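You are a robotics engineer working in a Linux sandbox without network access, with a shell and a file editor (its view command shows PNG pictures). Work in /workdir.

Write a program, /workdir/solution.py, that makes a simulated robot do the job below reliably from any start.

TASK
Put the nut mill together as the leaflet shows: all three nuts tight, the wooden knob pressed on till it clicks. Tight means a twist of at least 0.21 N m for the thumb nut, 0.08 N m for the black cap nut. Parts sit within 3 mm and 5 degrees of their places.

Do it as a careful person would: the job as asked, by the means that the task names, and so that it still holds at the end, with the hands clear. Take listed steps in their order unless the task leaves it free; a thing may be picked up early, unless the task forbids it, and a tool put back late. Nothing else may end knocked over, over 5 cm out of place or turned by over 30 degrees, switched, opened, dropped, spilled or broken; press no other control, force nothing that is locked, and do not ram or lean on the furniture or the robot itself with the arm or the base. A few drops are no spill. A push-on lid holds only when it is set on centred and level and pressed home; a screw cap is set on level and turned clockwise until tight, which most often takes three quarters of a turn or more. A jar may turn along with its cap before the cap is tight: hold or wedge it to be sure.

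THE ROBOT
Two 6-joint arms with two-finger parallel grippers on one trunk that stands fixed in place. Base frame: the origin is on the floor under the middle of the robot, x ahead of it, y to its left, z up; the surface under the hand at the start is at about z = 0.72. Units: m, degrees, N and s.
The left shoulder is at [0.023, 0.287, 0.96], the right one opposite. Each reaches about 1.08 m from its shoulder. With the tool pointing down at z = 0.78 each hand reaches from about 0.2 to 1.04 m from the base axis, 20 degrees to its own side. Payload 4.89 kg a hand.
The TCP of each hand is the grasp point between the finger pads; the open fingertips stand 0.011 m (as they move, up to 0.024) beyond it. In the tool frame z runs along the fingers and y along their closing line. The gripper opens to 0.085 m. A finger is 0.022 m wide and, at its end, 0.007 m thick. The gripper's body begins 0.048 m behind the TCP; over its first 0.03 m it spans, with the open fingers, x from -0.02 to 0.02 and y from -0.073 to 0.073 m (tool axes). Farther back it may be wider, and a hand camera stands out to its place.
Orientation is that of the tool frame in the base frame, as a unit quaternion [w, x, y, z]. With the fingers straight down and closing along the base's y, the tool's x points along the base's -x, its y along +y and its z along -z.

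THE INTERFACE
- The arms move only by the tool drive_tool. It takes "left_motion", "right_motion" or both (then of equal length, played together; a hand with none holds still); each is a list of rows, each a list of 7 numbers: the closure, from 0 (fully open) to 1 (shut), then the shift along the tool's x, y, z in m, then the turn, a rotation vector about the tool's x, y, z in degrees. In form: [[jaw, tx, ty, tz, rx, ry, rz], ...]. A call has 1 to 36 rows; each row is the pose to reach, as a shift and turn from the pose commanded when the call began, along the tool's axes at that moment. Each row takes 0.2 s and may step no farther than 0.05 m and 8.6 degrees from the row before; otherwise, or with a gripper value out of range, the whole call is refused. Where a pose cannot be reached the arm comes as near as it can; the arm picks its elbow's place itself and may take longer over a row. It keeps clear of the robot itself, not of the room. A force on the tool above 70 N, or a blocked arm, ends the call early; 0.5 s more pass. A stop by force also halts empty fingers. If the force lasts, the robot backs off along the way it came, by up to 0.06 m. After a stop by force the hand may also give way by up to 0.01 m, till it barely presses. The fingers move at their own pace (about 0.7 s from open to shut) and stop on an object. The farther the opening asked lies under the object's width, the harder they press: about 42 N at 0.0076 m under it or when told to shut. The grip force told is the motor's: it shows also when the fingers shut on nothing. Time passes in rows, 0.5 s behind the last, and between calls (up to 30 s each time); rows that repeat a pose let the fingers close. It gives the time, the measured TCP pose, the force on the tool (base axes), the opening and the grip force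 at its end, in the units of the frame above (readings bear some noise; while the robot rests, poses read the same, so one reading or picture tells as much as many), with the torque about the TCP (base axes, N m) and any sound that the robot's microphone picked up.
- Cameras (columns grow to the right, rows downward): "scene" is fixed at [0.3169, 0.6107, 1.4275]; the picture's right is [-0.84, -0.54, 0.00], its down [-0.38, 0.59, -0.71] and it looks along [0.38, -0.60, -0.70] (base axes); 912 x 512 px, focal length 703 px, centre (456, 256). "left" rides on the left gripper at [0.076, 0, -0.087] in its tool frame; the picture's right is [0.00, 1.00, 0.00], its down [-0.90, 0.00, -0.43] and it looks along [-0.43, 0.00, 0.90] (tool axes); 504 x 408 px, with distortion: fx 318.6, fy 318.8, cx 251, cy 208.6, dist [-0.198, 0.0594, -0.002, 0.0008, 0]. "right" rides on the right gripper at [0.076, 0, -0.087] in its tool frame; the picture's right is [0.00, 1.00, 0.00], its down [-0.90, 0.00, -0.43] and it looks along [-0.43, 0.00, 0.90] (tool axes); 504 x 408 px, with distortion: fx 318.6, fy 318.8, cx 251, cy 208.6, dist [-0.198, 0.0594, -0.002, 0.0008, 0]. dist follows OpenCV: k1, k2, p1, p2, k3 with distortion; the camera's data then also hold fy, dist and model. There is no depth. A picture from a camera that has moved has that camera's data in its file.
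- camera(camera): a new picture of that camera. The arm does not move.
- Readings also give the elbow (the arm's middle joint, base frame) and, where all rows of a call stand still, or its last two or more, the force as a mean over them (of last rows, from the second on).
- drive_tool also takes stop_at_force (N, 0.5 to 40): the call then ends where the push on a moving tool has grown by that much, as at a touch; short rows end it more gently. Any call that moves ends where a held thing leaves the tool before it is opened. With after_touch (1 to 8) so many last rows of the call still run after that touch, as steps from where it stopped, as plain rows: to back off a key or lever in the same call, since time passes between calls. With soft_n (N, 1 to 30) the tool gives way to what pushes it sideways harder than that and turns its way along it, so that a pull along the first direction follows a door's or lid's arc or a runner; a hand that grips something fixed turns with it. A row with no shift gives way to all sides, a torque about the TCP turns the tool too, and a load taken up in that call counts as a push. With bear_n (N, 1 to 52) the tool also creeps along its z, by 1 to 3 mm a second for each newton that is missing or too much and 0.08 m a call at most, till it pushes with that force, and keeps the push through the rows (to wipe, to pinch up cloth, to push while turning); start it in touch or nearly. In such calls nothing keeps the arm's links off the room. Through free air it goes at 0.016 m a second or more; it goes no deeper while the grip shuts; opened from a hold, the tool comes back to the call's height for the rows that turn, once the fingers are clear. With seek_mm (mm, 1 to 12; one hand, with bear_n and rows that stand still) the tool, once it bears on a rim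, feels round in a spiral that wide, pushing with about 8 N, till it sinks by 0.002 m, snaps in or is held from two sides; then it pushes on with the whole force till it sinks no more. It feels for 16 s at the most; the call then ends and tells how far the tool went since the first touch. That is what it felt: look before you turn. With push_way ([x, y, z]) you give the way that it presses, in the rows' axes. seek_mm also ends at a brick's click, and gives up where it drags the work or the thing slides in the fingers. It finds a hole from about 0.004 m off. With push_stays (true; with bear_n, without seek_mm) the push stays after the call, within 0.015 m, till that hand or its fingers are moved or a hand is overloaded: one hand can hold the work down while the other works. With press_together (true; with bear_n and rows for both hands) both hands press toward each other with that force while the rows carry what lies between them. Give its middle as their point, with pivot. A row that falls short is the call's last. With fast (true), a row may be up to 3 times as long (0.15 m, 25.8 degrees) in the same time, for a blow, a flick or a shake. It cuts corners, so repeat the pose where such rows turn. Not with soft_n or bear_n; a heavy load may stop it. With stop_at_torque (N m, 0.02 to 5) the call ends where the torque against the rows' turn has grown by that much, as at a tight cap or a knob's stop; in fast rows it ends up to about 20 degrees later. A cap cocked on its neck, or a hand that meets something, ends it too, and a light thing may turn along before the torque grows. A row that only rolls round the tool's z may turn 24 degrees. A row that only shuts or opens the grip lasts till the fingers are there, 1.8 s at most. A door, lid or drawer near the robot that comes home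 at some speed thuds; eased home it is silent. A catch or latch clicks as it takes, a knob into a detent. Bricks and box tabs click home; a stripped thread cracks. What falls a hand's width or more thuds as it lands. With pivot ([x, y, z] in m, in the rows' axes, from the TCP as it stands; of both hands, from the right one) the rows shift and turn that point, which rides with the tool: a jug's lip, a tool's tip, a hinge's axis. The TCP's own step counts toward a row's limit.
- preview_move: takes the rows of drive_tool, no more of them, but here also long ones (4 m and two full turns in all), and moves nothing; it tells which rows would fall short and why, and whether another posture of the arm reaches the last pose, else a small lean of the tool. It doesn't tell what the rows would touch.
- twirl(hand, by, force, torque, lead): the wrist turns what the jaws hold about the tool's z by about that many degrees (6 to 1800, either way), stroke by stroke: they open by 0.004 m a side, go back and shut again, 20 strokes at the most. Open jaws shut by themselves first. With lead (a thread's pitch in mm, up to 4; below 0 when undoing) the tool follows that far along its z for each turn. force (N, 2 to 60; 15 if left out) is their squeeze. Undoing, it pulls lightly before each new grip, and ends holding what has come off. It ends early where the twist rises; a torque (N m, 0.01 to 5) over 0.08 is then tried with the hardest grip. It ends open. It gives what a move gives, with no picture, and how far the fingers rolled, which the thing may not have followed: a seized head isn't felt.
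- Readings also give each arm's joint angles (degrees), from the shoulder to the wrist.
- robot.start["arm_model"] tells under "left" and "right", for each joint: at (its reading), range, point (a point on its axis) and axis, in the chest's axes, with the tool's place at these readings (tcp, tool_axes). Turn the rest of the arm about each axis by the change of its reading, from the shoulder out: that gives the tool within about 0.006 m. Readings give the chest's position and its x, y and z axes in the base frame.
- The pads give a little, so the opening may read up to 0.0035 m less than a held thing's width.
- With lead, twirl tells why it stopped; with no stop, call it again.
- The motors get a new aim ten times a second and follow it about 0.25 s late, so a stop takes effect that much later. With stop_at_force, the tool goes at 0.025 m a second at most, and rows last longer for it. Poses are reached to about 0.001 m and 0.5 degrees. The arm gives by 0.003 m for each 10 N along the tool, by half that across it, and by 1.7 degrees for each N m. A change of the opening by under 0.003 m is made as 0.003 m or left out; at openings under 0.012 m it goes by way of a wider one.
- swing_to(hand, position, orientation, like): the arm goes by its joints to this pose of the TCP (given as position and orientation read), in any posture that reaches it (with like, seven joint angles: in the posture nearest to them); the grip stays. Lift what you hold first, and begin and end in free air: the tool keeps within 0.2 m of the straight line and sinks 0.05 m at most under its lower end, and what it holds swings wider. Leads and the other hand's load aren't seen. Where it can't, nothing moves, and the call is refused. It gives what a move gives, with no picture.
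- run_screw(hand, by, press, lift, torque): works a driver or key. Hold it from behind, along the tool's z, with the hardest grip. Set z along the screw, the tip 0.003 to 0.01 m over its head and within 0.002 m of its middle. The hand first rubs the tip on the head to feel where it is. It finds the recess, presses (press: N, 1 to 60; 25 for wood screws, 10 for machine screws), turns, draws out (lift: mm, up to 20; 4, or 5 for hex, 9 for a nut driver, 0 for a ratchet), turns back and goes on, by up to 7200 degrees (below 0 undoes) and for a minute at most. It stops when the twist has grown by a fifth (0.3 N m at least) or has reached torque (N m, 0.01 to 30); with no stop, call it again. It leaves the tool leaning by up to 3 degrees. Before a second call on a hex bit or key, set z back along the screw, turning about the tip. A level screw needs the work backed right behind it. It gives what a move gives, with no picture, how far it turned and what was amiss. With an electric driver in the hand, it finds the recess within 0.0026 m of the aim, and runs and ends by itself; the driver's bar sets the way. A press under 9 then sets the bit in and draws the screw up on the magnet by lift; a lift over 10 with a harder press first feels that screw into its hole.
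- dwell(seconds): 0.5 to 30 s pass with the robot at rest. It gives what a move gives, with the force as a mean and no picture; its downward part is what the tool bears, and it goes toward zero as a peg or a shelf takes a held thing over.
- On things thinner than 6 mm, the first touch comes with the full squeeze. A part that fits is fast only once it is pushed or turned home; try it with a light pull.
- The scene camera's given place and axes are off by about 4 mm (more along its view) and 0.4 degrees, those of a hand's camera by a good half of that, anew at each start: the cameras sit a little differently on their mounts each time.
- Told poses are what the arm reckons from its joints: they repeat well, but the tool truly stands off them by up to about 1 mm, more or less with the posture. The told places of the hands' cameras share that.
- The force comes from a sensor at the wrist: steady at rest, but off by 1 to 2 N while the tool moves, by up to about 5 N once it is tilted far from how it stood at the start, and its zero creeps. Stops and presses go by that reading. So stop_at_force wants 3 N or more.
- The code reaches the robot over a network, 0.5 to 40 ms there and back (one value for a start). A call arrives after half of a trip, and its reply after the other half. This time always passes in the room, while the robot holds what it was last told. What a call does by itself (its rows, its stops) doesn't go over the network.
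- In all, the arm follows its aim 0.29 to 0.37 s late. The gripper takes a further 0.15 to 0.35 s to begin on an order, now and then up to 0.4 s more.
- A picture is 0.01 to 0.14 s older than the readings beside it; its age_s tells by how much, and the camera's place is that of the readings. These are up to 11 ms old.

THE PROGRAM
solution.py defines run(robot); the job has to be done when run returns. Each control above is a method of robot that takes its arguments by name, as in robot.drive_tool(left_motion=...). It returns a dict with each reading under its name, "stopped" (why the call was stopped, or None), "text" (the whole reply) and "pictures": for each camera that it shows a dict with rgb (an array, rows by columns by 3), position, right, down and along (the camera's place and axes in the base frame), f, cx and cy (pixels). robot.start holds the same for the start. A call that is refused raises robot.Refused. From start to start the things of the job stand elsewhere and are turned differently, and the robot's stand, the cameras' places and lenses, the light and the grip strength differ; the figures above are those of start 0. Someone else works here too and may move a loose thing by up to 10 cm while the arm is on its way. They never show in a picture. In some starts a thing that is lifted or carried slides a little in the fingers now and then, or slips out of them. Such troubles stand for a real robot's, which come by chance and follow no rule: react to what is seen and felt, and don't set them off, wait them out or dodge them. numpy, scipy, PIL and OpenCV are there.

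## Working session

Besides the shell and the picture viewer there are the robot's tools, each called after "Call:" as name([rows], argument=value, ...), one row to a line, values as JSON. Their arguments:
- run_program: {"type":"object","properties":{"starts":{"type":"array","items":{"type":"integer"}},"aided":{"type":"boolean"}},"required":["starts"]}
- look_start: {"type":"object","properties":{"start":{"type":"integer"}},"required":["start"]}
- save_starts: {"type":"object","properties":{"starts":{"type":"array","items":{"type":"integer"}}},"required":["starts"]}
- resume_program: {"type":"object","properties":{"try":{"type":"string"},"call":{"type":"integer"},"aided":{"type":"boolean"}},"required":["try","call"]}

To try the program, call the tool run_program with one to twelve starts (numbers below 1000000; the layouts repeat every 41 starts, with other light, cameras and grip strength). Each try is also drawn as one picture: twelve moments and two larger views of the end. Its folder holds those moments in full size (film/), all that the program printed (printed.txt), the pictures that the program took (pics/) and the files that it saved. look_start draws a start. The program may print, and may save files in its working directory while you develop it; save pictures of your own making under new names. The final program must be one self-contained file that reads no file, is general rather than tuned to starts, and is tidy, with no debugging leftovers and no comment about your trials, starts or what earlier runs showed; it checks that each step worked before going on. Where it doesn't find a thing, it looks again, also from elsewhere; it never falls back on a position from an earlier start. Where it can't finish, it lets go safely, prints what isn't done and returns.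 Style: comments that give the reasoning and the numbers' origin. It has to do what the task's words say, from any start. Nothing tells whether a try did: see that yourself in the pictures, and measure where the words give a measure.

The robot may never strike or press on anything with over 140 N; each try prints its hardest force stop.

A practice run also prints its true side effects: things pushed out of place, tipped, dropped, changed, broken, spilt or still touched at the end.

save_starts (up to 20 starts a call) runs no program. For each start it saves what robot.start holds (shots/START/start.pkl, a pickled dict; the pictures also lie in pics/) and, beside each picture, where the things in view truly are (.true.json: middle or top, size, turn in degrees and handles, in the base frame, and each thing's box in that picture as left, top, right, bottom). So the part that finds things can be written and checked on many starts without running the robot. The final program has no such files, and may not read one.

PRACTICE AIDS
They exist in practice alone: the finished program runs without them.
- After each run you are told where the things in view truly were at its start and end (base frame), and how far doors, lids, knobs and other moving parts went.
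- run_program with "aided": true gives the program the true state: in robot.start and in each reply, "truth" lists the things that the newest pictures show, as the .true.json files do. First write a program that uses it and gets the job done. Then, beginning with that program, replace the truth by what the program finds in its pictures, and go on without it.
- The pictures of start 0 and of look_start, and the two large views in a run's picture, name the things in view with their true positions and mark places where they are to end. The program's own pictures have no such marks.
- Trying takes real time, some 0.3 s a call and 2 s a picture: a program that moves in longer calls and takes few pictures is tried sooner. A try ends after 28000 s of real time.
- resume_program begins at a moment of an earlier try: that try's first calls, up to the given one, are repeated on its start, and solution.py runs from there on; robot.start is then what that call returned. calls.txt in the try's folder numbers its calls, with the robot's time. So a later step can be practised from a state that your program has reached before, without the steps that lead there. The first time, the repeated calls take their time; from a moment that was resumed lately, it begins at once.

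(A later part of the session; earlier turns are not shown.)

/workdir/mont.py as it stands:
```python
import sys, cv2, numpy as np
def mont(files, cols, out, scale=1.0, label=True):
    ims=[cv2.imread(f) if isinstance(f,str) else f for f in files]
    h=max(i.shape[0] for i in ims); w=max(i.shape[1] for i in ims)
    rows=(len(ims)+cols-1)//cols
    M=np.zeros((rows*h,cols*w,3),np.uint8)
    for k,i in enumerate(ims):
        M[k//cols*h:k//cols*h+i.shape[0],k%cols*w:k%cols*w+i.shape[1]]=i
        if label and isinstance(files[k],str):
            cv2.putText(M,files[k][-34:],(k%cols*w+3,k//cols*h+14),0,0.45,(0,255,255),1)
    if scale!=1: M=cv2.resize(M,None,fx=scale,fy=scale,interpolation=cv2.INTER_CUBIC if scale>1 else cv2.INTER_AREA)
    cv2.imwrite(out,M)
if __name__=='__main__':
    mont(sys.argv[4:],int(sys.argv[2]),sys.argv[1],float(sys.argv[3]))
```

```bash
cd /workdir; cat src/70_bench.py; cat dev/trace.py; cat dev/drops.py; cat tl.sh
```

```text
# ---------------------------------------------------------------- the bench: moving about and looking

PARKED = {"right": frame((0.42, -0.45, 1.0)) @ DOWN, "left": frame((0.42, 0.45, 1.0)) @ DOWN}

# The leaflet and other people's things stand round the work. The hands keep out of that space as a whole.
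CLUTTER = Shape("clutter", [box(0, 600, -900, 900, 0, 80)], 60)
LEAFLET = Shape("leaflet", [box(0, 600, -900, 900, 0, 350)], 60)

# Each board lies on one side of the mill. Big parts are looked for first: they hide the small ones.
KITS = {"right": (RIGHT_BOARD, -0.28, (BRIDGE, CRANK, BUSH, COLLAR, NUT, NUT, CAP, KNOB)),
        "left": (LEFT_BOARD, 0.28, (HOPPER, DRAWER, RING, SHAFT))}
SOCKET = shift(-16 * MM, -66.3 * MM, BOARD_TOP)  # where the shaft can stand on its board

# Six views (azimuth, slant, roll, distance) that see a board from all sides and with the camera rolled all
# ways: only then can the camera's place on the tool be told from the board's place on the table.
OVERVIEW = ((90, 14, 0, 0.36), (180, 27, -40, 0.36), (-90, 27, -100, 0.33), (0, 14, -40, 0.33),
            (-90, 14, 60, 0.35), (150, 27, 120, 0.33))


def like(axes):
    """Rates cameras by how far they are turned from these axes."""
    return lambda cameras: turned_from(cameras, axes)


def aslant(direction, angle):
    """Rates cameras by how far they are from looking at this angle to a direction."""
    return lambda cameras: abs(np.degrees(np.arccos(np.clip(cameras[:, :3, 2] @ direction, -1, 1))) - angle)


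class Bench:
    """Both arms, and what is known of the things on the table."""

    def __init__(self, robot):
        self.arms = [Arm(robot, "right"), Arm(robot, "left")]
        self.things, self.mill, self.leaflet = [], None, []
        self.mounted = []  # the parts that sit in the mill
        self.held = None   # the part that is in a hand
        self.busy = None   # the arm that has to stay where it is

    def part(self, shape, index=0):
        return [thing for thing in self.things if thing.shape is shape][index]

    def besides(self, *these):
        return [thing for thing in self.things if thing not in these and thing is not self.held]

    def loose(self, *but):
        return [thing for thing in self.besides(*but, *self.mounted) if thing.shape not in FIXTURES]

    def obstacles(self, *but):
        fences = list(self.leaflet)
        if len(self.things) > 2:
            spread = np.vstack([skin_balls(thing) for thing in self.things])
            x, y = self.mill.middle[:2]
            far, left, right = spread[:, 0].max(), max(spread[:, 1].max(), y + 0.44), min(spread[:, 1].min(), y - 0.44)
            fences += [Thing(CLUTTER, shift(*at, TABLE_Z) @ turn(Z, facing))
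                       for at, facing in (((far + 0.05, y), 0), ((x, left + 0.07), 90), ((x, right - 0.07), -90))]
        return self.besides(*but) + fences

    # Only one arm is over the table at a time, unless the other is `busy` there.

    def other(self, arm):
        return self.arms[arm is self.arms[0]]

    def way(self, arm, start, goal, gap, load, things, leeway=0.0):
        other = self.other(arm)
        there = other.aim if other is self.busy or goal is PARKED[arm.side] else PARKED[other.side]
        return route(arm.side, start, goal, gap, load, things, arm_balls(other.side, there, other.gap), leeway)

    def try_to_go(self, arm, pose, opening=None, leeway=0.0):
        """Moves through free air if there is a way. Empty jaws narrow as it sets out and widen when it is there."""
        gap = arm.gap if opening is None else min(arm.gap, opening)
        rows = self.way(arm, arm.aim, pose, gap, arm.load, self.obstacles(), leeway)
        if rows:
            if pose is not PARKED[arm.side] and self.other(arm) is not self.busy:
                self.park(self.other(arm))
            arm.opening = arm.opening if opening is None else min(arm.opening, opening)
            stopped = arm.drive(rows)
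            if stopped:
                raise Trouble(f"the {arm.side} hand didn't get through: {stopped}")
            if opening is not None and abs(arm.gap - opening) > 2 * MM:
                arm.set_jaws(opening)
        return bool(rows)

    def go(self, arm, pose, opening=None):
        # What was planned with a margin mustn't fail because a newer look has moved something by a mm or two.
        if not (self.try_to_go(arm, pose, opening) or self.try_to_go(arm, pose, opening, 3 * MM)):
            raise Trouble(f"the {arm.side} hand has no clear way")

    def park(self, arm):
        if apart(arm.aim, PARKED[arm.side])[0] > 5 * MM:
            self.go(arm, PARKED[arm.side])

    def nearer_arm(self, point):
        return self.arms[int(point[1] > self.mill.middle[1] + 0.07)]

    def look_at(self, arm, target, distance, rate):
        """A picture of the target from the best rated viewpoint that the arm can get to."""
        tools, cameras = viewpoints(arm, target, distance)
        hidden = ~in_sight(cameras[:, :3, 3], target, [self.mill] if self.mill else [])
        things = self.obstacles()
        order = np.argsort(rate(cameras) + 0.1 * turned_from(tools, arm.aim) + 60 * hidden)[:400]
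        roomy = (k for k in order if clearance(arm_balls(arm.side, tools[k], FULL_GAP), things) > 15 * MM)
        for k in itertools.islice(roomy, 15):
            if self.try_to_go(arm, tools[k], FULL_GAP):
                return arm.look()
        raise NoView("there is no place to look from")

    def close_views(self, target, distance):
        """Two pictures of the target, 45 degrees apart."""
        arm = self.nearer_arm(target)
        first = self.look_at(arm, target, distance, aslant(-Z, 27))
        return [first, self.look_at(arm, target, distance, aslant(first.pose[:3, 2], 45))]

    def overview(self, arm, x, y):
        mirror = 1 if arm.side == "right" else -1
        return [self.look_at(arm, np.array([x, y, TABLE_Z + 0.01]), distance, like(camera_axes(mirror * azimuth, slant, mirror * roll)))
                for azimuth, slant, roll, distance in OVERVIEW]

    # The mill.

    def move_mill(self, pose):
        change = pose @ inverse(self.mill.pose)
        for thing in [self.mill] + self.mounted:
            thing.pose = change @ thing.pose

    def mill_views(self, arm):
        """Pictures of the mill's front and back, as nearly as the arm can."""
        sides = [apply(frame(axes=self.mill.pose[:3, :3]), unit((0, y, -1.2))) for y in (1, -1)]
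        return [self.look_at(arm, self.mill.middle, 0.3, aslant(ray, 0)) for ray in sides]

    def find_mill(self):
        """Searches the stretch of table that both arms can reach. Gives the right hand's close pictures of the mill."""
        found = Thing(MILL, np.eye(4))
        for side, x, y in ((0, 0.76, -0.08), (1, 0.76, 0.05), (0, 0.7, -0.25), (0, 0.85, -0.05)):
            arm = self.arms[side]
            view = self.look_at(arm, np.array([x, y, TABLE_Z + 0.04]), 0.42, like(camera_axes(180, 14, 0)))
            if not self.mill:
                balance(arm.gain, [view])
            search = Search([view], (x - 0.23, y - 0.23), (x + 0.23, y + 0.23), [])
            found = max(found, search.find(MILL, [self.mill.pose] if self.mill else []), key=lambda thing: thing.score)
            if found.score > SURE:
                break
        if found.score < DOUBTFUL:
            raise Trouble("the mill body is not to be seen")
        if self.mill:
            self.move_mill(found.pose @ turn(Z, 180 * (apart(found.pose, self.mill.pose)[1] > 90)))
        else:
            self.mill, self.leaflet = found, [Thing(LEAFLET, shift(found.middle[0] + 0.28, found.middle[1], TABLE_Z))]
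            self.things.append(found)
        views = self.mill_views(self.arms[0])
        self.move_mill(fit(MILL, self.mill.pose, views, (5, 5, 5, 0.01, 0.01, 3), self.mounted)[0])
        return views

    def refit_mill(self, view, *screens):
        """Corrects the mill's place as this hand sees it; pushes shift the mill a little."""
        screens = self.mounted + list(screens)
        pose, score = fit(MILL, self.mill.pose, [view], (2, 2, 0.3, 0.01, 0.01, 1), screens)
        if score > 0.15:
            self.move_mill(pose)
        elif len(outline_in(view, self.mill, screens)[0]) > 60:  # a hand that leans far may look past it
            raise Trouble("the mill body isn't where it was")

    def check_mill(self):
        try:
            self.refit_mill(self.look_at(self.arms[0], self.mill.middle, 0.33, aslant(-Z, 27)))
        except Trouble:
            self.find_mill()

    # The parts.

    def survey(self):
        """Finds the mill, the boards and the parts, and learns where each camera sits and how it shows colours."""
        self.things, self.mill, self.leaflet = [], None, []
        for arm in self.arms:
            close = self.mill_views(arm) if self.mill else self.find_mill()
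            self.survey_side(arm, close)

    def survey_side(self, arm, close):
        shape, aside, parts = KITS[arm.side]
        centre = self.mill.middle[:2] + (-0.01, aside)
        views = self.overview(arm, *centre)
        balance(arm.gain, views)
        board = Search(views, centre - 0.12, centre + 0.12, [self.mill]).find(shape)
        if board.score < 0.1:
            raise Trouble(f"the {shape.name} is not to be seen")
        calibrate(arm.mount, [board, self.mill], views + close)
        face(board, views, [self.mill])
        if arm is self.arms[0]:
            face_mill(self.mill, views + close)
        self.things.append(board)
        # Parts lie up to 0.1 m beside their board; behind it stand other people's things.
        search = Search(views, board.middle[:2] - (0.2, 0.22), board.middle[:2] + (0.17, 0.22), [self.mill, board])
        for part in parts:
            self.things.append(search.find(part, [board.pose @ SOCKET] if part is SHAFT else []))
            search.known.append(self.things[-1])

    def look_closely(self, guess, known):
        """What close pictures show of a part at or near a guessed place."""
        shape, middle = guess.shape, guess.middle
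        views = self.close_views(middle, 0.16 + 1.2 * shape.radius)
        found = settle(shape, [guess.pose], views, known)
        if shape.radius < 0.025:  # from afar, a small part looks much the same any way up
            turned = settle(shape, frame(middle) @ stances(shape) @ frame(-shape.middle), views, known)
            found = max(found, turned, key=lambda thing: thing.score)
        if found.score < SURE:
            nearby = Search(views, middle[:2] - 0.06, middle[:2] + 0.06, known).find(shape, places=2)
            found = max(found, nearby, key=lambda thing: thing.score)
        if shape is RING:
            found.pose, _ = face_ring(found.pose, views, known)
        return found

    def review(self, x, y, part):
        """Searches a patch of table for a part, and for its neighbours if they too have moved. Yields the likeliest finds."""
        views = self.overview(self.nearer_arm((x, y)), x, y)
        near = [other for other in self.loose(part) if max(abs(other.middle[:2] - (x, y))) < 0.15]
        moved = [other for other in near if colour_match(other, views, [self.mill]) < 0.25]
        search = Search(views, (x - 0.21, y - 0.21), (x + 0.21, y + 0.21), self.besides(part, *moved))
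        for thing in moved:
            found = search.find(thing.shape, [thing.pose])
            if found.score > DOUBTFUL:
                thing.pose, thing.score = found.pose, found.score
                search.known.append(thing)
        for _ in range(2):
            search.known.append(search.find(part.shape, [part.pose]))
            if search.known[-1].score < 0.1:
                break
            yield search.known[-1]

    def guesses(self, part):
        """Where a part may be: where it was last seen, then round there, then on both sides of the mill."""
        if part.score > 0.1:
            yield part
        x, y, _ = self.mill.middle
        for patch in (np.minimum(part.middle[:2], (x + 0.05, np.inf)), (x, y - 0.28), (x, y + 0.28), (x, y)):
            with contextlib.suppress(NoView):
                yield from self.review(*patch, part)

    def locate(self, part):
        """Finds a part anew. Other things of its colour can score over DOUBTFUL too, so such a find counts only
        where it bears out a sure one, or when nothing better turns up."""
        best = Thing(part.shape, part.pose)
        for guess in self.guesses(part):
            with contextlib.suppress(NoView):
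                found = self.look_closely(guess, self.besides(part))
                best = max(best, found, key=lambda thing: thing.score)
                confirmed = guess.score > SURE and np.linalg.norm(found.middle - guess.middle) < 5 * MM
                if found.score > (DOUBTFUL if confirmed else SURE - 0.04):
                    best = found
                    break
        if best.score < DOUBTFUL:
            part.score = 0.0
            raise Trouble(f"the {part.shape.name} is not to be seen")
        part.pose, part.score = best.pose, best.score


# ======== development logging
import pickle, sys, time, traceback, resource
np.set_printoptions(precision=1, suppress=True, linewidth=200)
_T = open('trace.txt', 'w'); _V = open('views.pkl', 'wb'); _S = dict(n=0, bench=None, truth={}, t=0)
def _where():
    skip = ('drive', 'move', '<lambda>', 'persist', 'run', 'refit_host', '<genexpr>', '<listcomp>', 'try_to_go', '<module>')
    return '/'.join(f.name for f in traceback.extract_stack() if f.filename.endswith('solution.py') and f.name not in skip and f.name[0] != '_')
def _log(*a): print(*a, file=_T, flush=True)
def _rel(pose):
    b = _S['bench']; return inverse(b.mill.pose) @ pose if b and b.mill else pose
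def _p6(pose): return unscrew(pose) * np.repeat((1000, 57.296), 3)
_take = Arm.take_reply
def _take2(self, reply, trust):
    aim = self.aim; r = _take(self, reply, trust); _S['t'] = reply['t']
    extra = {k[:50]: str(v)[:160] for k, v in reply.items() if not (k.startswith(('left_', 'right_', 'chest', 'stop')) or k in ('text', 'pictures', 'truth', 't') or 'joints allow' in k)}
    _log('%6.1f' % reply['t'], self.side[0], _rel(self.pose)[:3, 3] * 1000, 'off', (self.pose - aim)[:3, 3] * 1000, '%.1fd' % apart(aim, self.pose)[1], 'F', self.force,
         'Mz %.2f' % self.read('moment')[2], 'gap %.1f' % (self.gap * 1000), _where(), ('STOP ' + r[:110]) if r else '', extra or '')
    if reply['t'] > _S.get("cap", 1800): raise _Cap()
    return r
class _Cap(BaseException): pass
Arm.take_reply = _take2
def _look(self):
    r = self.robot.camera(camera=self.side); pic = r['pictures'][self.side]
    v = View(pic, self.pose, self.mount, self.gain, self.gap); v.n = _S['n']; _S['n'] += 1; b = _S['bench']
    v.truth = r.get('truth') or []
    meta = {k: x for k, x in pic.items() if k != 'rgb'}
    pickle.dump(dict(n=v.n, t=_S['t'], where=_where(), side=self.side, png=cv2.imencode('.png', v.rgb)[1], meta=meta, pose=self.pose, mount=self.mount.copy(), gain=self.gain.copy(), gap=self.gap,
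                     truth=v.truth, things=[(t.shape.name, t.pose, t in b.mounted) for t in b.things], load=self.load and (self.load.shape.name, self.load.pose)), _V); _V.flush()
    _log('       view', v.n, _where())
    return v
Arm.look = _look
_NAMES = {'bush': 'white bush', 'collar': 'blue collar', 'cap nut': 'black cap nut', 'crank': 'mill crank', 'hopper': 'red hopper', 'drawer': 'catch drawer', 'bridge': 'black bridge', 'knob': 'wooden knob', 'parts board': 'mill parts board'}
def _err(shape, pose, views):
    c = [t for v in views[-1:] for t in getattr(v, 'truth', []) if t['name'] == _NAMES.get(shape.name, shape.name)]
    if not c: return ''
    m = apply(pose, shape.middle); t = min(c, key=lambda t: np.linalg.norm(m - t['centre']))
    return 'ERR %s tilt %.0f/%s' % ((m - t['centre']) * 1000, angle_between(pose[:3, 2], Z), t.get('tilt'))
_fit = fit
def fit(shape, pose, views, slack, others=(), widths=FINE, at=None):
    out, score = _fit(shape, pose, views, slack, others, widths, at); w = _where()
    if not w.endswith(('judged/fit', 'best_fit/fit', 'fit_load/fit')):
        _log('         fit', shape.name, w.split('/')[-2], [v.n for v in views], 'score %.2f' % score, 'moved', (apply(out, shape.middle) - apply(pose, shape.middle)) * 1000, '%.1fd' % apart(pose, out)[1], _err(shape, out, views))
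    return out, score
_best_fit = best_fit
def best_fit(shape, starts, views, *a, **k):
    out, score = _best_fit(shape, starts, views, *a, **k)
    _log('         best', shape.name, _where().split('/')[-2], [v.n for v in views], 'score %.2f' % score, 'moved', (apply(out, shape.middle) - apply(starts[0], shape.middle)) * 1000, '%.1fd' % apart(starts[0], out)[1], _err(shape, out, views))
    return out, score
_fit_load = fit_load
def fit_load(arm, view, *a, **k):
    out, score = _fit_load(arm, view, *a, **k); s = arm.load.shape
    if 'refit_load' not in _where(): _log('         load', s.name, view.n, 'score %.2f' % score, 'moved', (apply(out, s.middle) - arm.load.middle) * 1000, _err(s, view.tool @ out, [view]))
    else: _S['scores'] = _S.get('scores', []) + [score]
    return out, score
_refit_load = refit_load
def refit_load(arm, view):
    s = arm.load.shape; before = arm.load.pose; _S['scores'] = []; _refit_load(arm, view); out = arm.load.pose
    _log('         reload', s.name, view.n, 'score %.2f/%.2f' % (_S['scores'][-1], max(_S['scores'][:-1])), 'moved', (apply(out, s.middle) - apply(before, s.middle)) * 1000, '%.1fd' % apart(before, out)[1], _err(s, view.tool @ out, [view]))
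_settle = settle
def settle(shape, poses, views, known):
    t = _settle(shape, poses, views, known)
    if 'look_closely' in _where(): _log('         settle', shape.name, [v.n for v in views], 'score %.2f' % t.score, _rel(frame(t.middle))[:3, 3] * 1000, _err(shape, t.pose, views))
    return t
_find = Search.find
def _find2(self, shape, *a, **k):
    t = _find(self, shape, *a, **k); _log('         found', shape.name, 'score %.2f' % t.score, t.middle * 1000, 'yaw %.0f' % heading(t.pose), next((e for e in (_err(shape, t.pose, [v]) for v in self.views) if e), '')); return t
Search.find = _find2
_pick = pick
def pick(bench, part, plan):
    g = plan.grip; _log('       PLAN', part.shape.name, plan.arm.side, 'cost %.1f/%.1f' % (plan.cost, g.cost), 'width %.0f' % (g.width * 1000), 'lean %.0f -> %.0f' % (leaning(plan.start @ g.pose), leaning(plan.way[-1] @ g.pose)), 'grip', _p6(g.pose)[:3])
    return _pick(bench, part, plan)
_stroke = Spanner.stroke
def _stroke2(self, torque):
    r = _stroke(self, torque); _log('       STROKE to %.0f of %d twist %.3f' % (self.angle, self.twirl.span, r)); return r
Spanner.stroke = _stroke2
_trouble = Trouble.__init__
def _trouble2(self, *a): _log('TROUBLE', a[0], _where()); Exception.__init__(self, *a)
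Trouble.__init__ = _trouble2
_run = run
def run(robot):
    with contextlib.suppress(SystemExit): _run(robot)
    print('t %.0f' % _S['t'])
_persist = persist
def persist(bench, name, step, tries=4):
    _S['bench'] = bench; _log('=====', name); c = time.process_time()
    try: ok = _persist(bench, name, step, tries)
    except _Cap:
        _log('TIME CAP'); print('TIME CAP in', name); raise SystemExit
    except Exception:
        _log(traceback.format_exc()); print(traceback.format_exc()[-600:]); ok = False
    if not ok and name in ('drawer', 'hopper', 'first thumb nut', 'second thumb nut', 'crank turned for the knob'):
        print('SKIPPED', name); ok = True
        with contextlib.suppress(Trouble): recover(bench)
    _log('      ', name, 'cpu %.0f' % (time.process_time() - c), 'rss', resource.getrusage(0).ru_maxrss // 1000, 'mounts', [_p6(inverse(NOMINAL_MOUNT) @ a.mount) for a in bench.arms] if name[:4] == 'find' else '')
    return ok


# ======== development only: my own deliberate drops, to exercise the recovery paths
_carry = carry
def carry(bench, arm, pose):
    if 'drop' not in _S:
        rng = _S['rng'] = np.random.default_rng(int(abs(bench.mill.pose[:2, 3]).sum() * 1e7) % 100003)
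        names = ['drawer', 'grinding ring', 'hopper', 'grinding shaft', 'bridge', 'thumb nut', 'bush', 'collar', 'crank', 'cap nut', 'knob']
        _S['drop'] = list(rng.choice(names, 2, replace=False, p=np.array([1, 1, 1, .5, 1, 1, 1.3, 1.2, 1.5, 1.5, 1]) / 12)); print('test drops:', *_S['drop'])
    if arm.load.shape.name in _S['drop'] and apart(arm.taken, arm.pose)[0] < 0.01:
        _S['drop'].remove(arm.load.shape.name); h = _S['rng'].uniform(0.04, 0.08); _log('       TEST DROP', arm.load.shape.name, 'from %.0f' % (h * 1000))
        arm.move(shift(z=h) @ arm.aim, step=0.02); arm.set_jaws(arm.grip.width + 6 * MM); arm.set_jaws(0)
        raise Trouble('test drop of the ' + arm.load.shape.name)
    return _carry(bench, arm, pose)
#!/bin/bash
# tl.sh RUN_START from [to]: trace excerpt
f=$(ls -d runs/*_start$1 | tail -1)/trace.txt; [[ $1 == *_* ]] && f=runs/$1/trace.txt
sed -n "/===== $2/,/^ *$2.* cpu /p" $f | sed -e 's/stopped in row \([0-9]*\) ([a-z]* hand): the /r\1 /' -e 's/; th.*//' -e 's/  */ /g' -e 's/\[ /[/g' -e 's/ \]/]/g' -e 's/fit_[a-z_]*\///' -e 's/mount\///' -e 's/take\/pick\/pick/pick/' -e 's/locate\/look_closely\/look_at/closely/' -e 's/changed by as much as was asked//' | grep -v "^ view" | cut -c1-${3:-170}
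```

```bash
cd /workdir; cat vl.py; ./tl.sh 141 "drawer" 170 | head -120
```

```text
"""helpers for the views.pkl logs"""
import glob,pickle,sys,os,time
exec(''.join(open(f).read() for f in sorted(glob.glob('/workdir/src/[0-9]*.py'))))
from mont import mont
np.set_printoptions(precision=1,suppress=True,linewidth=170)
BYNAME={s.name:s for s in (MILL,LEFT_BOARD,RIGHT_BOARD,DRAWER,RING,HOPPER,SHAFT,BRIDGE,NUT,BUSH,COLLAR,CRANK,CAP,KNOB)}
NAMES={'bush':'white bush','collar':'blue collar','cap nut':'black cap nut','crank':'mill crank','hopper':'red hopper','drawer':'catch drawer','bridge':'black bridge','knob':'wooden knob','parts board':'mill parts board'}
def runs(pat='*'): return sorted(os.path.dirname(f) for f in glob.glob('/workdir/runs/%s/views.pkl'%pat))
def entries(run):
    if isinstance(run,int): run=runs('*_start%d'%run)[-1]
    elif '/' not in run: run='/workdir/runs/'+run
    f=open(run+'/views.pkl','rb'); out=[]
    while True:
        try: out.append(pickle.load(f))
        except (EOFError,pickle.UnpicklingError): return out
def view(e,mount=None,gain=None):
    v=View(dict(e['meta'],rgb=cv2.imdecode(e['png'],1)),e['pose'],e['mount'] if mount is None else mount,e['gain'] if gain is None else gain,e['gap']); v.n=e['n']; return v
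def things(e): return [Thing(BYNAME[n],p.copy()) for n,p,m in e['things']]
def truth(e,name,near=None):
    c=[t for t in e['truth'] if t['name']==NAMES.get(name,name)]
    return min(c,key=lambda t:0 if near is None else np.linalg.norm(near-t['centre'])) if c else None
def p6(pose): return unscrew(pose)*np.repeat((1000,57.296),3)
def draw(view,things,scale=2,crop=None,others=(),gamma=.7,size=None,label=None):
    im=(255*(view.rgb[...,::-1]/255)**gamma).astype(np.uint8)
    im=cv2.resize(im,None,fx=scale,fy=scale,interpolation=cv2.INTER_CUBIC)
    for t in things:
        P,T,w=outline_in(view,t,[o for o in others if o is not t])
        px=(view.pixels(apply(t.pose,P))+.5)*scale-.5
        for (u,v),ww in zip(px,w): cv2.circle(im,(int(u*16),int(v*16)),12,(0,255,0) if ww>.8 else (255,0,255),-1,cv2.LINE_AA,4)
    if crop:
        c=(view.pixels(things[0].middle)*scale).astype(int); h=int(crop*scale/2)
        im=cv2.copyMakeBorder(im,h,h,h,h,0); c=np.clip(c,0,view.size*scale).astype(int); im=im[c[1]:c[1]+2*h,c[0]:c[0]+2*h]
    if size: im=cv2.resize(im,(size,size*im.shape[0]//im.shape[1]),interpolation=cv2.INTER_AREA)
    im=cv2.rotate(im,cv2.ROTATE_180)
    if label: cv2.putText(im,label,(4,16),0,.5,(0,255,255),1,cv2.LINE_AA)
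    return im
def sheet(ims,cols,path='/workdir/v/a.png'):
    ims=list(ims)+[ims[0]*0]*(-len(ims)%cols); cv2.imwrite(path,np.vstack([np.hstack(ims[k:k+cols]) for k in range(0,len(ims),cols)]))
class _R:
    start={s+k:v for s in('left','right') for k,v in dict(_position=(0.42,.45 if s=='left' else -.45,1.0),_orientation=(0,0,1,0),_finger_gap=.0854).items()}
def bench_at(e):
    b=Bench(_R); b.things=things(e); b.mill=b.things[0]; b.mounted=[t for t,x in zip(b.things,e['things']) if x[2]]
    b.leaflet=[Thing(LEAFLET, shift(b.mill.middle[0] + 0.28, b.mill.middle[1], TABLE_Z))]
    return b
def why(b,part,plan):
    arm, grip, things = plan.arm, plan.grip, b.obstacles(part)
    take, leave = plan.start @ grip.pose, plan.way @ grip.pose
    straight = between(take, take @ STANDOFF, 0.01) + between(leave[-1], leave[-1] @ STANDOFF, 0.01)
    straight += [pose for a, c in zip(leave, leave[1:]) for pose in between(a, c, 0.01)]
    above = leave[0] if len(leave) > 1 else shift(z=0.025) @ leave[0]
    L=Thing(part.shape, inverse(grip.pose))
    return dict(reach=arm.reaches(straight),clear='%.1f'%(1000*clearance(arm_balls(arm.side, np.array(straight), grip.opening), things).min()),carry=bool(b.way(arm, take, above, grip.width,L , things)),
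       ends=1000*clearance(arm_balls(arm.side,np.array([take,above]),grip.width,L),things),come=bool(b.way(arm, arm.aim, take @ STANDOFF, grip.opening, None, things + [part])))
===== drawer
 154.1 l [-315.6 585.5 281.2] off [-0.5 -1. -0.6] 0.2d F [0.1 -0.2 -0.3] Mz 0.00 gap 85.2 insert_drawer/clear_away/locate/look_closely/close_views/look_at/park/go 
 157.9 r [-3.3 -148.6 84.1] off [0.6 -0.7 0.3] 0.2d F [-0.1 -0.1 -0.4] Mz -0.01 gap 85.2 insert_drawer/clear_away/locate/look_closely/close_views/look_at 
 161.6 r [14.1 -127.9 84.] off [0.3 -0.3 0.2] 0.3d F [-0.7 1.4 -0.2] Mz 0.04 gap 85.2 insert_drawer/clear_away/locate/look_closely/close_views/look_at 
 settle thumb nut [17, 18] score 0.48 [-1.5 -132.2 15.3] ERR [1. -0.4 1.5] tilt 0/0
 settle thumb nut [17, 18] score 0.48 [-1.5 -132.3 15.3] ERR [1. -0.4 1.5] tilt 0/0
 PLAN thumb nut right cost 1.1/0.8 width 30 lean 0 -> 0 grip [-0. 0. 27.4]
 175.9 r [-1.3 -132.6 95.3] off [0.2 0. 0.1] 0.3d F [0.4 0.4 0.4] Mz 0.00 gap 41.7 insert_drawer/clear_away/set_aside/pick/pick/go 
 fit thumb nut pick [19] score 0.56 moved [-0.5 0.1 -0.] 0.0d ERR [0.5 -0.3 1.5] tilt 0/0
 179.3 r [-1.7 -132.1 34.5] off [0.3 0.1 -0.7] 0.3d F [-0.4 0.4 0.3] Mz 0.00 gap 41.7 insert_drawer/clear_away/set_aside/pick/pick/close_in 
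 180.6 r [-1.7 -132.1 34.6] off [0.3 0.1 -0.6] 0.3d F [-0.3 -0.1 0.2] Mz 0.01 gap 29.9 insert_drawer/clear_away/set_aside/pick/pick/set_jaws 
 load thumb nut 20 score 0.50 moved [-0.3 0.3 -0.] ERR [1. -0.1 0.5] tilt 0/0
 190.5 r [-60.8 224.3 148.1] off [-0.2 -0.2 -0.1] 0.2d F [-0.4 -0.7 -0.8] Mz 0.01 gap 29.9 insert_drawer/clear_away/set_aside/put_down/carry/carry/go 
 192.2 r [-43.2 234. 60.8] off [0.1 -0.5 0.7] 0.2d F [0.3 0.3 -0.6] Mz -0.01 gap 29.9 insert_drawer/clear_away/set_aside/put_down/carry/carry/go 
 194.9 r [-43.2 234.1 36.2] off [0.1 -0.5 4.1] 0.2d F [-0.3 -0.3 1.5] Mz 0.01 gap 29.9 insert_drawer/clear_away/set_aside/put_down STOP r10 force on the tool 
 196.2 r [-43.2 234.1 36.2] off [0. 0. 0.] 0.0d F [-0.3 0. 0.6] Mz 0.01 gap 42.0 insert_drawer/clear_away/set_aside/put_down/let_go/set_jaws 
 197.8 r [-43.2 234.5 96.1] off [0. 0.4 -0.1] 0.1d F [0.5 0.4 0.4] Mz -0.02 gap 42.0 insert_drawer/clear_away/set_aside/put_down/let_go/back_off 
 202.9 r [-62.9 -147.8 84.6] off [0.8 0.4 0.8] 0.5d F [0.3 -0.5 0.] Mz 0.02 gap 42.0 insert_drawer/clear_away/locate/look_closely/close_views/look_at 
 205.0 r [-63. -148. 84.5] off [0.3 0. 0.3] 0.2d F [-0.3 -0.7 -0.5] Mz 0.02 gap 85.2 insert_drawer/clear_away/locate/look_closely/close_views/look_at/set_jaws 
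 208.6 r [-26.9 -142.8 77.9] off [-0.1 0.3 0.] 0.2d F [-1.1 1.6 -0.5] Mz 0.07 gap 85.2 insert_drawer/clear_away/locate/look_closely/close_views/look_at 
 settle thumb nut [21, 22] score 0.53 [-56.8 -140.3 15.4] ERR [1.1 -0.3 1.7] tilt 0/0
 settle thumb nut [21, 22] score 0.53 [-56.7 -140.3 15.4] ERR [1.1 -0.3 1.7] tilt 0/0
 PLAN thumb nut right cost 1.0/0.8 width 30 lean 0 -> 0 grip [-0. 0. 27.4]
 221.1 r [-56.5 -141.1 95.1] off [0.3 -0.4 -0.2] 0.2d F [-0.8 0.5 -0.1] Mz 0.00 gap 41.7 insert_drawer/clear_away/set_aside/pick/pick/go 
 fit thumb nut pick [23] score 0.45 moved [-0.1 -0.2 0.] 0.0d ERR [1. -0.6 1.7] tilt 0/0
 224.4 r [-56.7 -140.6 35.] off [0.2 0.1 -0.3] 0.2d F [0.1 0.1 0.1] Mz -0.01 gap 41.7 insert_drawer/clear_away/set_aside/pick/pick/close_in 
 225.7 r [-56.7 -140.6 35.1] off [0.2 0.1 -0.2] 0.4d F [0. 0.2 0.2] Mz 0.00 gap 29.9 insert_drawer/clear_away/set_aside/pick/pick/set_jaws 
 load thumb nut 24 score 0.54 moved [0. 0.4 0.] ERR [0.3 -0.4 0.7] tilt 0/0
 229.7 r [-55.6 -248.4 58.4] off [0.9 -0.1 0.] 0.3d F [-0.6 0.9 -0.2] Mz 0.00 gap 29.9 insert_drawer/clear_away/set_aside/put_down/carry/carry/go 
 232.5 r [-56.4 -248.2 34.8] off [0.1 -0.2 4.4] 0.3d F [0.3 0.1 0.4] Mz 0.00 gap 29.9 insert_drawer/clear_away/set_aside/put_down STOP r10 force on the tool 
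 233.7 r [-56.4 -248.2 34.8] off [0. -0. 0.] 0.0d F [0.3 0.2 0.4] Mz 0.01 gap 42.0 insert_drawer/clear_away/set_aside/put_down/let_go/set_jaws 
 235.2 r [-56.8 -248.2 94.5] off [0.1 0.2 -0.3] 0.0d F [0. 0.2 -0.1] Mz -0.02 gap 42.0 insert_drawer/clear_away/set_aside/put_down/let_go/back_off 
 238.7 r [-476.2 -297.9 280.5] off [0.7 1.2 2.3] 0.3d F [0.2 -0.2 -0.5] Mz -0.03 gap 42.0 insert_drawer/locate/look_closely/close_views/look_at/park/go 
 242.5 l [46.3 188.7 178.5] off [-0.4 -1.1 -0.7] 0.4d F [0.2 0.3 0.] Mz 0.01 gap 85.2 insert_drawer/locate/look_closely/close_views/look_at 
 246.5 l [106.5 253.5 165.4] off [-0.3 -0.1 -0.5] 0.3d F [0.6 0.3 -0.8] Mz 0.01 gap 85.2 insert_drawer/locate/look_closely/close_views/look_at 
 settle drawer [25, 26] score 0.46 [87.8 182.6 31.3] ERR [0.1 -0.6 0.3] tilt 0/0
 PLAN drawer left cost 1.8/1.0 width 8 lean 15 -> 15 grip [-26.2 -58.2 54.5]
 275.0 l [96.1 122.9 120.9] off [0. -0.6 0.1] 0.3d F [-0.8 0.5 -0.5] Mz -0.01 gap 19.6 insert_drawer/take/set_aside/pick/pick/go 
 fit drawer pick [27] score 0.50 moved [-0.5 -0.3 -0.] 0.0d ERR [-0.5 -0.8 0.3] tilt 0/0
 278.3 l [105.1 135.5 62.8] off [0.2 -0.4 -0.1] 0.2d F [-0.5 -0.1 0.1] Mz 0.02 gap 19.6 insert_drawer/take/set_aside/pick/pick/close_in 
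 279.5 l [105.1 135.6 62.8] off [0.2 -0.3 -0.1] 0.2d F [-0.5 0.2 0.1] Mz 0.03 gap 8.0 insert_drawer/take/set_aside/pick/pick/set_jaws 
 load drawer 28 score 0.42 moved [-0.3 0.1 0.2] ERR [-0.4 -0.5 0.2] tilt 0/0
 285.6 l [12.3 155.9 88.6] off [-0.2 0.3 0.8] 0.3d F [-0.5 1.1 -1.9] Mz -0.01 gap 8.0 insert_drawer/take/set_aside/put_down/carry/carry/go 
 288.4 l [12.8 155.9 62.8] off [0.3 0.3 3.] 0.4d F [-1.2 1. 0.] Mz 0.01 gap 8.0 insert_drawer/take/set_aside/put_down STOP r10 force on the tool 
 289.7 l [12.8 155.9 62.9] off [-0. 0. 0.1] 0.0d F [-0.7 1. -0.6] Mz -0.01 gap 20.4 insert_drawer/take/set_aside/put_down/let_go/set_jaws 
 291.4 l [-2.2 159.2 120.6] off [0.3 -0.5 -0.2] 0.0d F [-0.2 1. -1.2] Mz -0.04 gap 20.4 insert_drawer/take/set_aside/put_down/let_go/back_off 
 293.0 l [8.5 198.2 179.1] off [0.2 -0.3 -0.1] 0.4d F [0. 0. -0.3] Mz 0.01 gap 20.4 insert_drawer/take/locate/look_closely/close_views/look_at 
 295.3 l [8.4 198.1 179.] off [0.1 -0.2 -0.1] 0.2d F [-0.1 0. -0.2] Mz 0.00 gap 85.2 insert_drawer/take/locate/look_closely/close_views/look_at/set_jaws 
 298.9 l [78. 263.7 163.] off [-0.4 0.1 -0.6] 0.2d F [0.4 0.1 0.1] Mz 0.00 gap 85.2 insert_drawer/take/locate/look_closely/close_views/look_at 
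 settle drawer [29, 30] score 0.51 [49.4 190.4 30.8] ERR [-0.1 -0.8 -0.3] tilt 0/0
 PLAN drawer right cost 2.3/1.9 width 4 lean 15 -> 15 grip [-43. -32.6 43.6]
 324.6 l [-315.1 586. 281.6] off [-0.1 -0.4 -0.2] 0.3d F [0.4 -0.1 -0.9] Mz 0.02 gap 85.2 insert_drawer/pick/go/park/go 
 330.0 r [-0.2 169.4 107.3] off [-0.2 0.1 -2.3] 0.3d F [0.3 0.2 -1.5] Mz 0.04 gap 16.0 insert_drawer/pick/go 
 fit drawer pick [31] score 0.45 moved [0.3 1.7 0.] 0.0d ERR [0.2 0.9 -0.3] tilt 0/0
 333.3 r [4.5 185.8 51.5] off [0.3 -0.2 -0.2] 0.2d F [-0.4 0.2 0.] Mz 0.01 gap 16.0 insert_drawer/pick/close_in 
 334.5 r [4.5 185.8 51.6] off [0.3 -0.2 -0.1] 0.2d F [-0.8 0.6 -0.2] Mz 0.02 gap 4.1 insert_drawer/pick/set_jaws 
 load drawer 32 score 0.29 moved [-0.1 -0.5 -0.9] ERR [0.8 0.8 0.7] tilt 1/0
 343.4 r [-43.8 -153.3 155.2] off [-1. -0.2 -0.2] 0.3d F [0.5 0.5 -1.2] Mz 0.01 gap 4.1 insert_drawer/insert/carry/carry/go 
 344.8 r [-43.1 -153.1 79.4] off [-0.3 -0.2 -0.1] 0.4d F [-0.5 -0.1 -1.5] Mz -0.01 gap 4.1 insert_drawer/insert/carry/carry/go 
 reload drawer 33 score 0.34/0.43 moved [0.2 0.3 -1.2] 2.0d ERR [0.2 -0.5 1.9] tilt 5/5
 fit mill body refit_mill [33] score 0.13 moved [-0.2 0.3 0.] 0.0d ERR [-0.6 -0.5 0.1] tilt 0/0
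 353.4 r [-42.9 -86.3 53.9] off [1.5 -6.4 1.6] 0.2d F [1.7 2.3 -0.4] Mz -0.12 gap 4.1 insert_drawer/insert/slide STOP r34 force on the tool 
 372.9 r [-42.2 -69.4 56.8] off [-2.4 16.7 2.8] 2.3d F [13.5 -4.2 2.8] Mz -0.15 gap 4.1 insert_drawer/insert/slide/press {'the right tool went since the first touch': '[-
 374.0 r [-42.3 -70.5 56.2] off [-1.7 8.9 -0.9] 0.9d F [-0.3 -0.5 -1.2] Mz 0.01 gap 4.1 insert_drawer/insert/slide STOP r1 force on the tool 
 reload drawer 34 score 0.35/0.36 moved [0.1 -0.1 -0.4] 2.5d ERR [0.4 0.1 1.9] tilt 1/0
 379.4 r [-42.2 -152.3 77.1] off [-0.1 0.2 0.8] 0.4d F [0.4 0.3 -1.8] Mz 0.01 gap 4.1 insert_drawer/insert/slide 
 380.7 r [-43. -151.4 77.1] off [0.3 0.2 0.] 0.4d F [0.2 0.4 -1.1] Mz 0.02 gap 4.1 insert_drawer/insert/carry/carry/go 
 reload drawer 35 score 0.43/0.45 moved [-0.2 0.2 0.6] 2.4d ERR [0.6 0.6 1.2] tilt 7/9
 fit mill body refit_mill [35] score 0.00 moved [-0. 0. 0.] 0.0d ERR [0.6 -5.8 0.1] tilt 0/0
 385.0 r [-43.4 -150.7 59.] off [12.2 -69.5 6.9] 4.1d F [1.4 -1.8 0.] Mz -0.17 gap 4.1 insert_drawer/insert/slide STOP r11 force on the tool 
 402.3 r [-43.6 -146.6 60.7] off [-1. 4. 1.7] 2.1d F [3.5 -7.8 0.6] Mz -0.22 gap 4.1 insert_drawer/insert/slide/press {'the right tool went since the first touch': '[-0.0
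 403.6 r [-42.6 -144.9 62.4] off [12.7 -63.6 8.2] 4.3d F [0.5 -0.4 -0.8] Mz -0.08 gap 4.1 insert_drawer/insert/slide STOP r4 force on the tool 
 420.9 r [-44.2 -141.5 64.] off [-2.2 3.1 1.6] 2.2d F [-2.2 -8.2 1.] Mz -0.33 gap 4.4 insert_drawer/insert/slide/press {'the right tool went since the first touch': '[-0.
 422.2 r [-43.6 -139.6 65.] off [11.4 -58.5 7.5] 3.9d F [0.6 -1.6 -0.3] Mz -0.18 gap 4.1 insert_drawer/insert/slide STOP r4 force on the tool 
 439.2 r [-42.5 -136.1 65.] off [0.4 3.6 0.] 2.6d F [1.3 -8.1 3.8] Mz -0.33 gap 4.4 insert_drawer/insert/slide/press {'the right tool went since the first touch': '[0.000
 440.3 r [-43.2 -136.3 64.4] off [9.5 -55.5 5.9] 4.6d F [-0.3 -0.1 0.3] Mz 0.02 gap 4.1 insert_drawer/insert/slide STOP r3 force on the tool 
 442.4 r [-41.9 -152.8 80.3] off [0.6 0.1 -0.4] 0.5d F [-0.1 0.1 -1.9] Mz 0.01 gap 4.1 insert_drawer/insert/slide 
 443.6 r [-43.3 -152.3 76.5] off [-0.1 0.2 -0.4] 0.4d F [-0.5 0.2 -0.9] Mz 0.00 gap 4.1 insert_drawer/insert/carry/carry/go 
 reload drawer 36 score 0.12/0.18 moved [2.5 0.1 2.3] 16.1d ERR [-1.3 8.7 -4.1] tilt 20/20
 fit mill body refit_mill [36] score 0.13 moved [-0.5 -0.1 -0.] 0.1d ERR [0.1 -5.9 0.1] tilt 0/0
 452.6 r [-42.8 -83.7 50.5] off [0.2 0.1 -0.1] 0.2d F [0.7 -0.6 -1.4] Mz -0.03 gap 4.1 insert_drawer/insert/slide 
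 453.9 r [-42.8 -83.7 50.6] off [0.2 0.1 0.] 0.2d F [-0.3 -0.3 -0.9] Mz 0.02 gap 16.0 insert_drawer/let_go/set_jaws 
 455.5 r [-43.1 -113.6 102.9] off [0.3 0.4 0.5] 0.2d F [0.4 0. -1.] Mz 0.07 gap 16.0 insert_drawer/let_go/back_off 
 458.6 r [-0.1 -161.9 53.3] off [-0.1 -0.1 0.1] 0.4d F [0.7 0.9 0.5] Mz 0.01 gap 0.0 go_to_easiest 
 460.5 r [0. -154.6 53.5] off [11. -60.1 0.5] 0.4d F [-0.1 -0.6 0.7] Mz -0.01 gap 0.0 fit_drawer STOP r7 force on the tool 
 461.3 r [-0.2 -169.7 53.1] off [-0.2 -0.1 -0.4] 0.1d F [0.2 0.2 -0.3] Mz -0.02 gap 0.0 fit_drawer 
 463.2 r [-12.6 -100.5 173.3] off [-0.9 0. -0.2] 0.3d F [-0.4 -0.1 0.1] Mz 0.01 gap 0.0 look_at 
 464.9 r [-12.7 -100.7 173.1] off [-0.5 -0.2 -0.3] 0.2d F [-0.2 -0.1 -0.3] Mz 0.01 gap 85.2 look_at/set_jaws 
 fit mill body refit_mill [37] score 0.42 moved [-0.7 5.7 0.2] 1.0d ERR [-0.1 -0.1 0.3] tilt 0/0
 fit drawer fit_drawer [37] score 0.13 moved [0. -0.3 0.] 0.0d ERR [-9.5 56.3 -1.2] tilt 0/6
 fit drawer fit_drawer [37] score 0.03 moved [-0. 0. -0.] 0.0d ERR [-8.7 51.6 -1.2] tilt 0/6
 fit drawer fit_drawer [37] score 0.04 moved [-0. -0.2 0.] 0.0d ERR [-7.7 46.4 -1.2] tilt 0/6
 fit drawer fit_drawer [37] score 0.05 moved [-0.2 1.4 -0.] 0.0d ERR [-7.1 43.2 -1.1] tilt 0/6
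 fit drawer fit_drawer [37] score 0.06 moved [0.1 -0.8 0.] 0.0d ERR [-5.9 36. -1.1] tilt 0/6
 fit drawer fit_drawer [37] score 0.10 moved [0.3 -2.3 0.] 0.1d ERR [-4.8 29.7 -1.1] tilt 0/6
 fit drawer fit_drawer [37] score 0.10 moved [-0.5 2.1 -0.] 0.1d ERR [-4.6 29.1 -1.1] tilt 0/6
 fit drawer fit_drawer [37] score 0.12 moved [-0.2 0.4 0.] 0.1d ERR [-3.4 22.5 -1.1] tilt 0/6
 fit drawer fit_drawer [37] score 0.17 moved [-0.2 0.6 -0.] 0.0d ERR [-2.5 17.8 -1.] tilt 0/6
 fit drawer fit_drawer [37] score 0.22 moved [0.1 -2.3 0.] 0.1d ERR [-1.3 10. -1.] tilt 0/6
TROUBLE the drawer isn't shut fit_drawer
 467.6 r [-15.3 -108.3 232.5] off [0.5 -0.2 -0.2] 0.1d F [0.9 -0.1 0.] Mz 0.00 gap 85.2 recover/back_off 
 469.1 r [-17.4 -72. 289.4] off [-0.3 -0.5 0.4] 0.5d F [0.3 -0.9 -0.2] Mz 0.00 gap 85.2 check_mill/look_at 
 fit mill body refit_mill [38] score 0.44 moved [0.4 -0.6 0.1] 0.1d ERR [0.3 -0.6 0.4] tilt 0/0
 473.0 r [0.3 -165.4 52.9] off [0.4 -0.6 -0.3] 0.2d F [-0.4 0.1 0.3] Mz 0.00 gap 0.0 go_to_easiest 
 474.9 r [0.6 -158.8 53.2] off [11.2 -64.3 0.2] 0.2d F [-0.3 -0.7 0.4] Mz 0.00 gap 0.0 fit_drawer STOP r6 force on the tool 
 475.8 r [0.6 -173.3 53.1] off [-0. 0.5 -0.1] 0.0d F [-0.3 0.1 0.6] Mz 0.00 gap 0.0 fit_drawer 
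 477.7 r [-11.3 -101. 173.1] off [-0.2 -0.1 -0.3] 0.6d F [1.1 -0.8 -0.1] Mz 0.00 gap 0.0 look_at 
 479.5 r [-11.4 -101. 173.] off [-0.2 -0.1 -0.2] 0.3d F [0.5 -0.1 0.2] Mz -0.01 gap 85.2 look_at/set_jaws 
 fit mill body refit_mill [39] score 0.42 moved [0. 0.2 0.1] 0.2d ERR [0.4 -0.4 0.5] tilt 0/0
 fit drawer fit_drawer [39] score 0.12 moved [-0. -0.3 0.] 0.1d ERR [-9. 53.8 -1.] tilt 0/6
 fit drawer fit_drawer [39] score 0.12 moved [-0.8 4.6 -0.] 0.1d ERR [-9.1 53.8 -1.] tilt 0/6
 fit drawer fit_drawer [39] score 0.04 moved [0.1 -0.9 0.] 0.0d ERR [-7.3 43.5 -1.] tilt 0/6
 fit drawer fit_drawer [39] score 0.04 moved [-0.4 2.5 -0.] 0.0d ERR [-7. 41.8 -1.] tilt 0/6
 fit drawer fit_drawer [39] score 0.05 moved [-0.2 0.8 -0.] 0.0d ERR [-6. 35.2 -1.] tilt 0/6
 fit drawer fit_drawer [39] score 0.09 moved [-0. -0.2 0.] 0.0d ERR [-5. 29.3 -0.9] tilt 0/6
 fit drawer fit_drawer [39] score 0.10 moved [0.1 -0.4 0.] 0.0d ERR [-4.1 24.2 -0.9] tilt 0/6
 fit drawer fit_drawer [39] score 0.18 moved [0.6 -3.2 0.] 0.0d ERR [-2.8 16.4 -0.9] tilt 0/6
 fit drawer fit_drawer [39] score 0.18 moved [-0.3 1.7 -0.] 0.1d ERR [-2.8 16.4 -0.9] tilt 0/6
 fit drawer fit_drawer [39] score 0.23 moved [0.4 -1.4 0.] 0.2d ERR [-1.4 8.4 -0.9] tilt 0/6
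TROUBLE the drawer isn't shut fit_drawer
```

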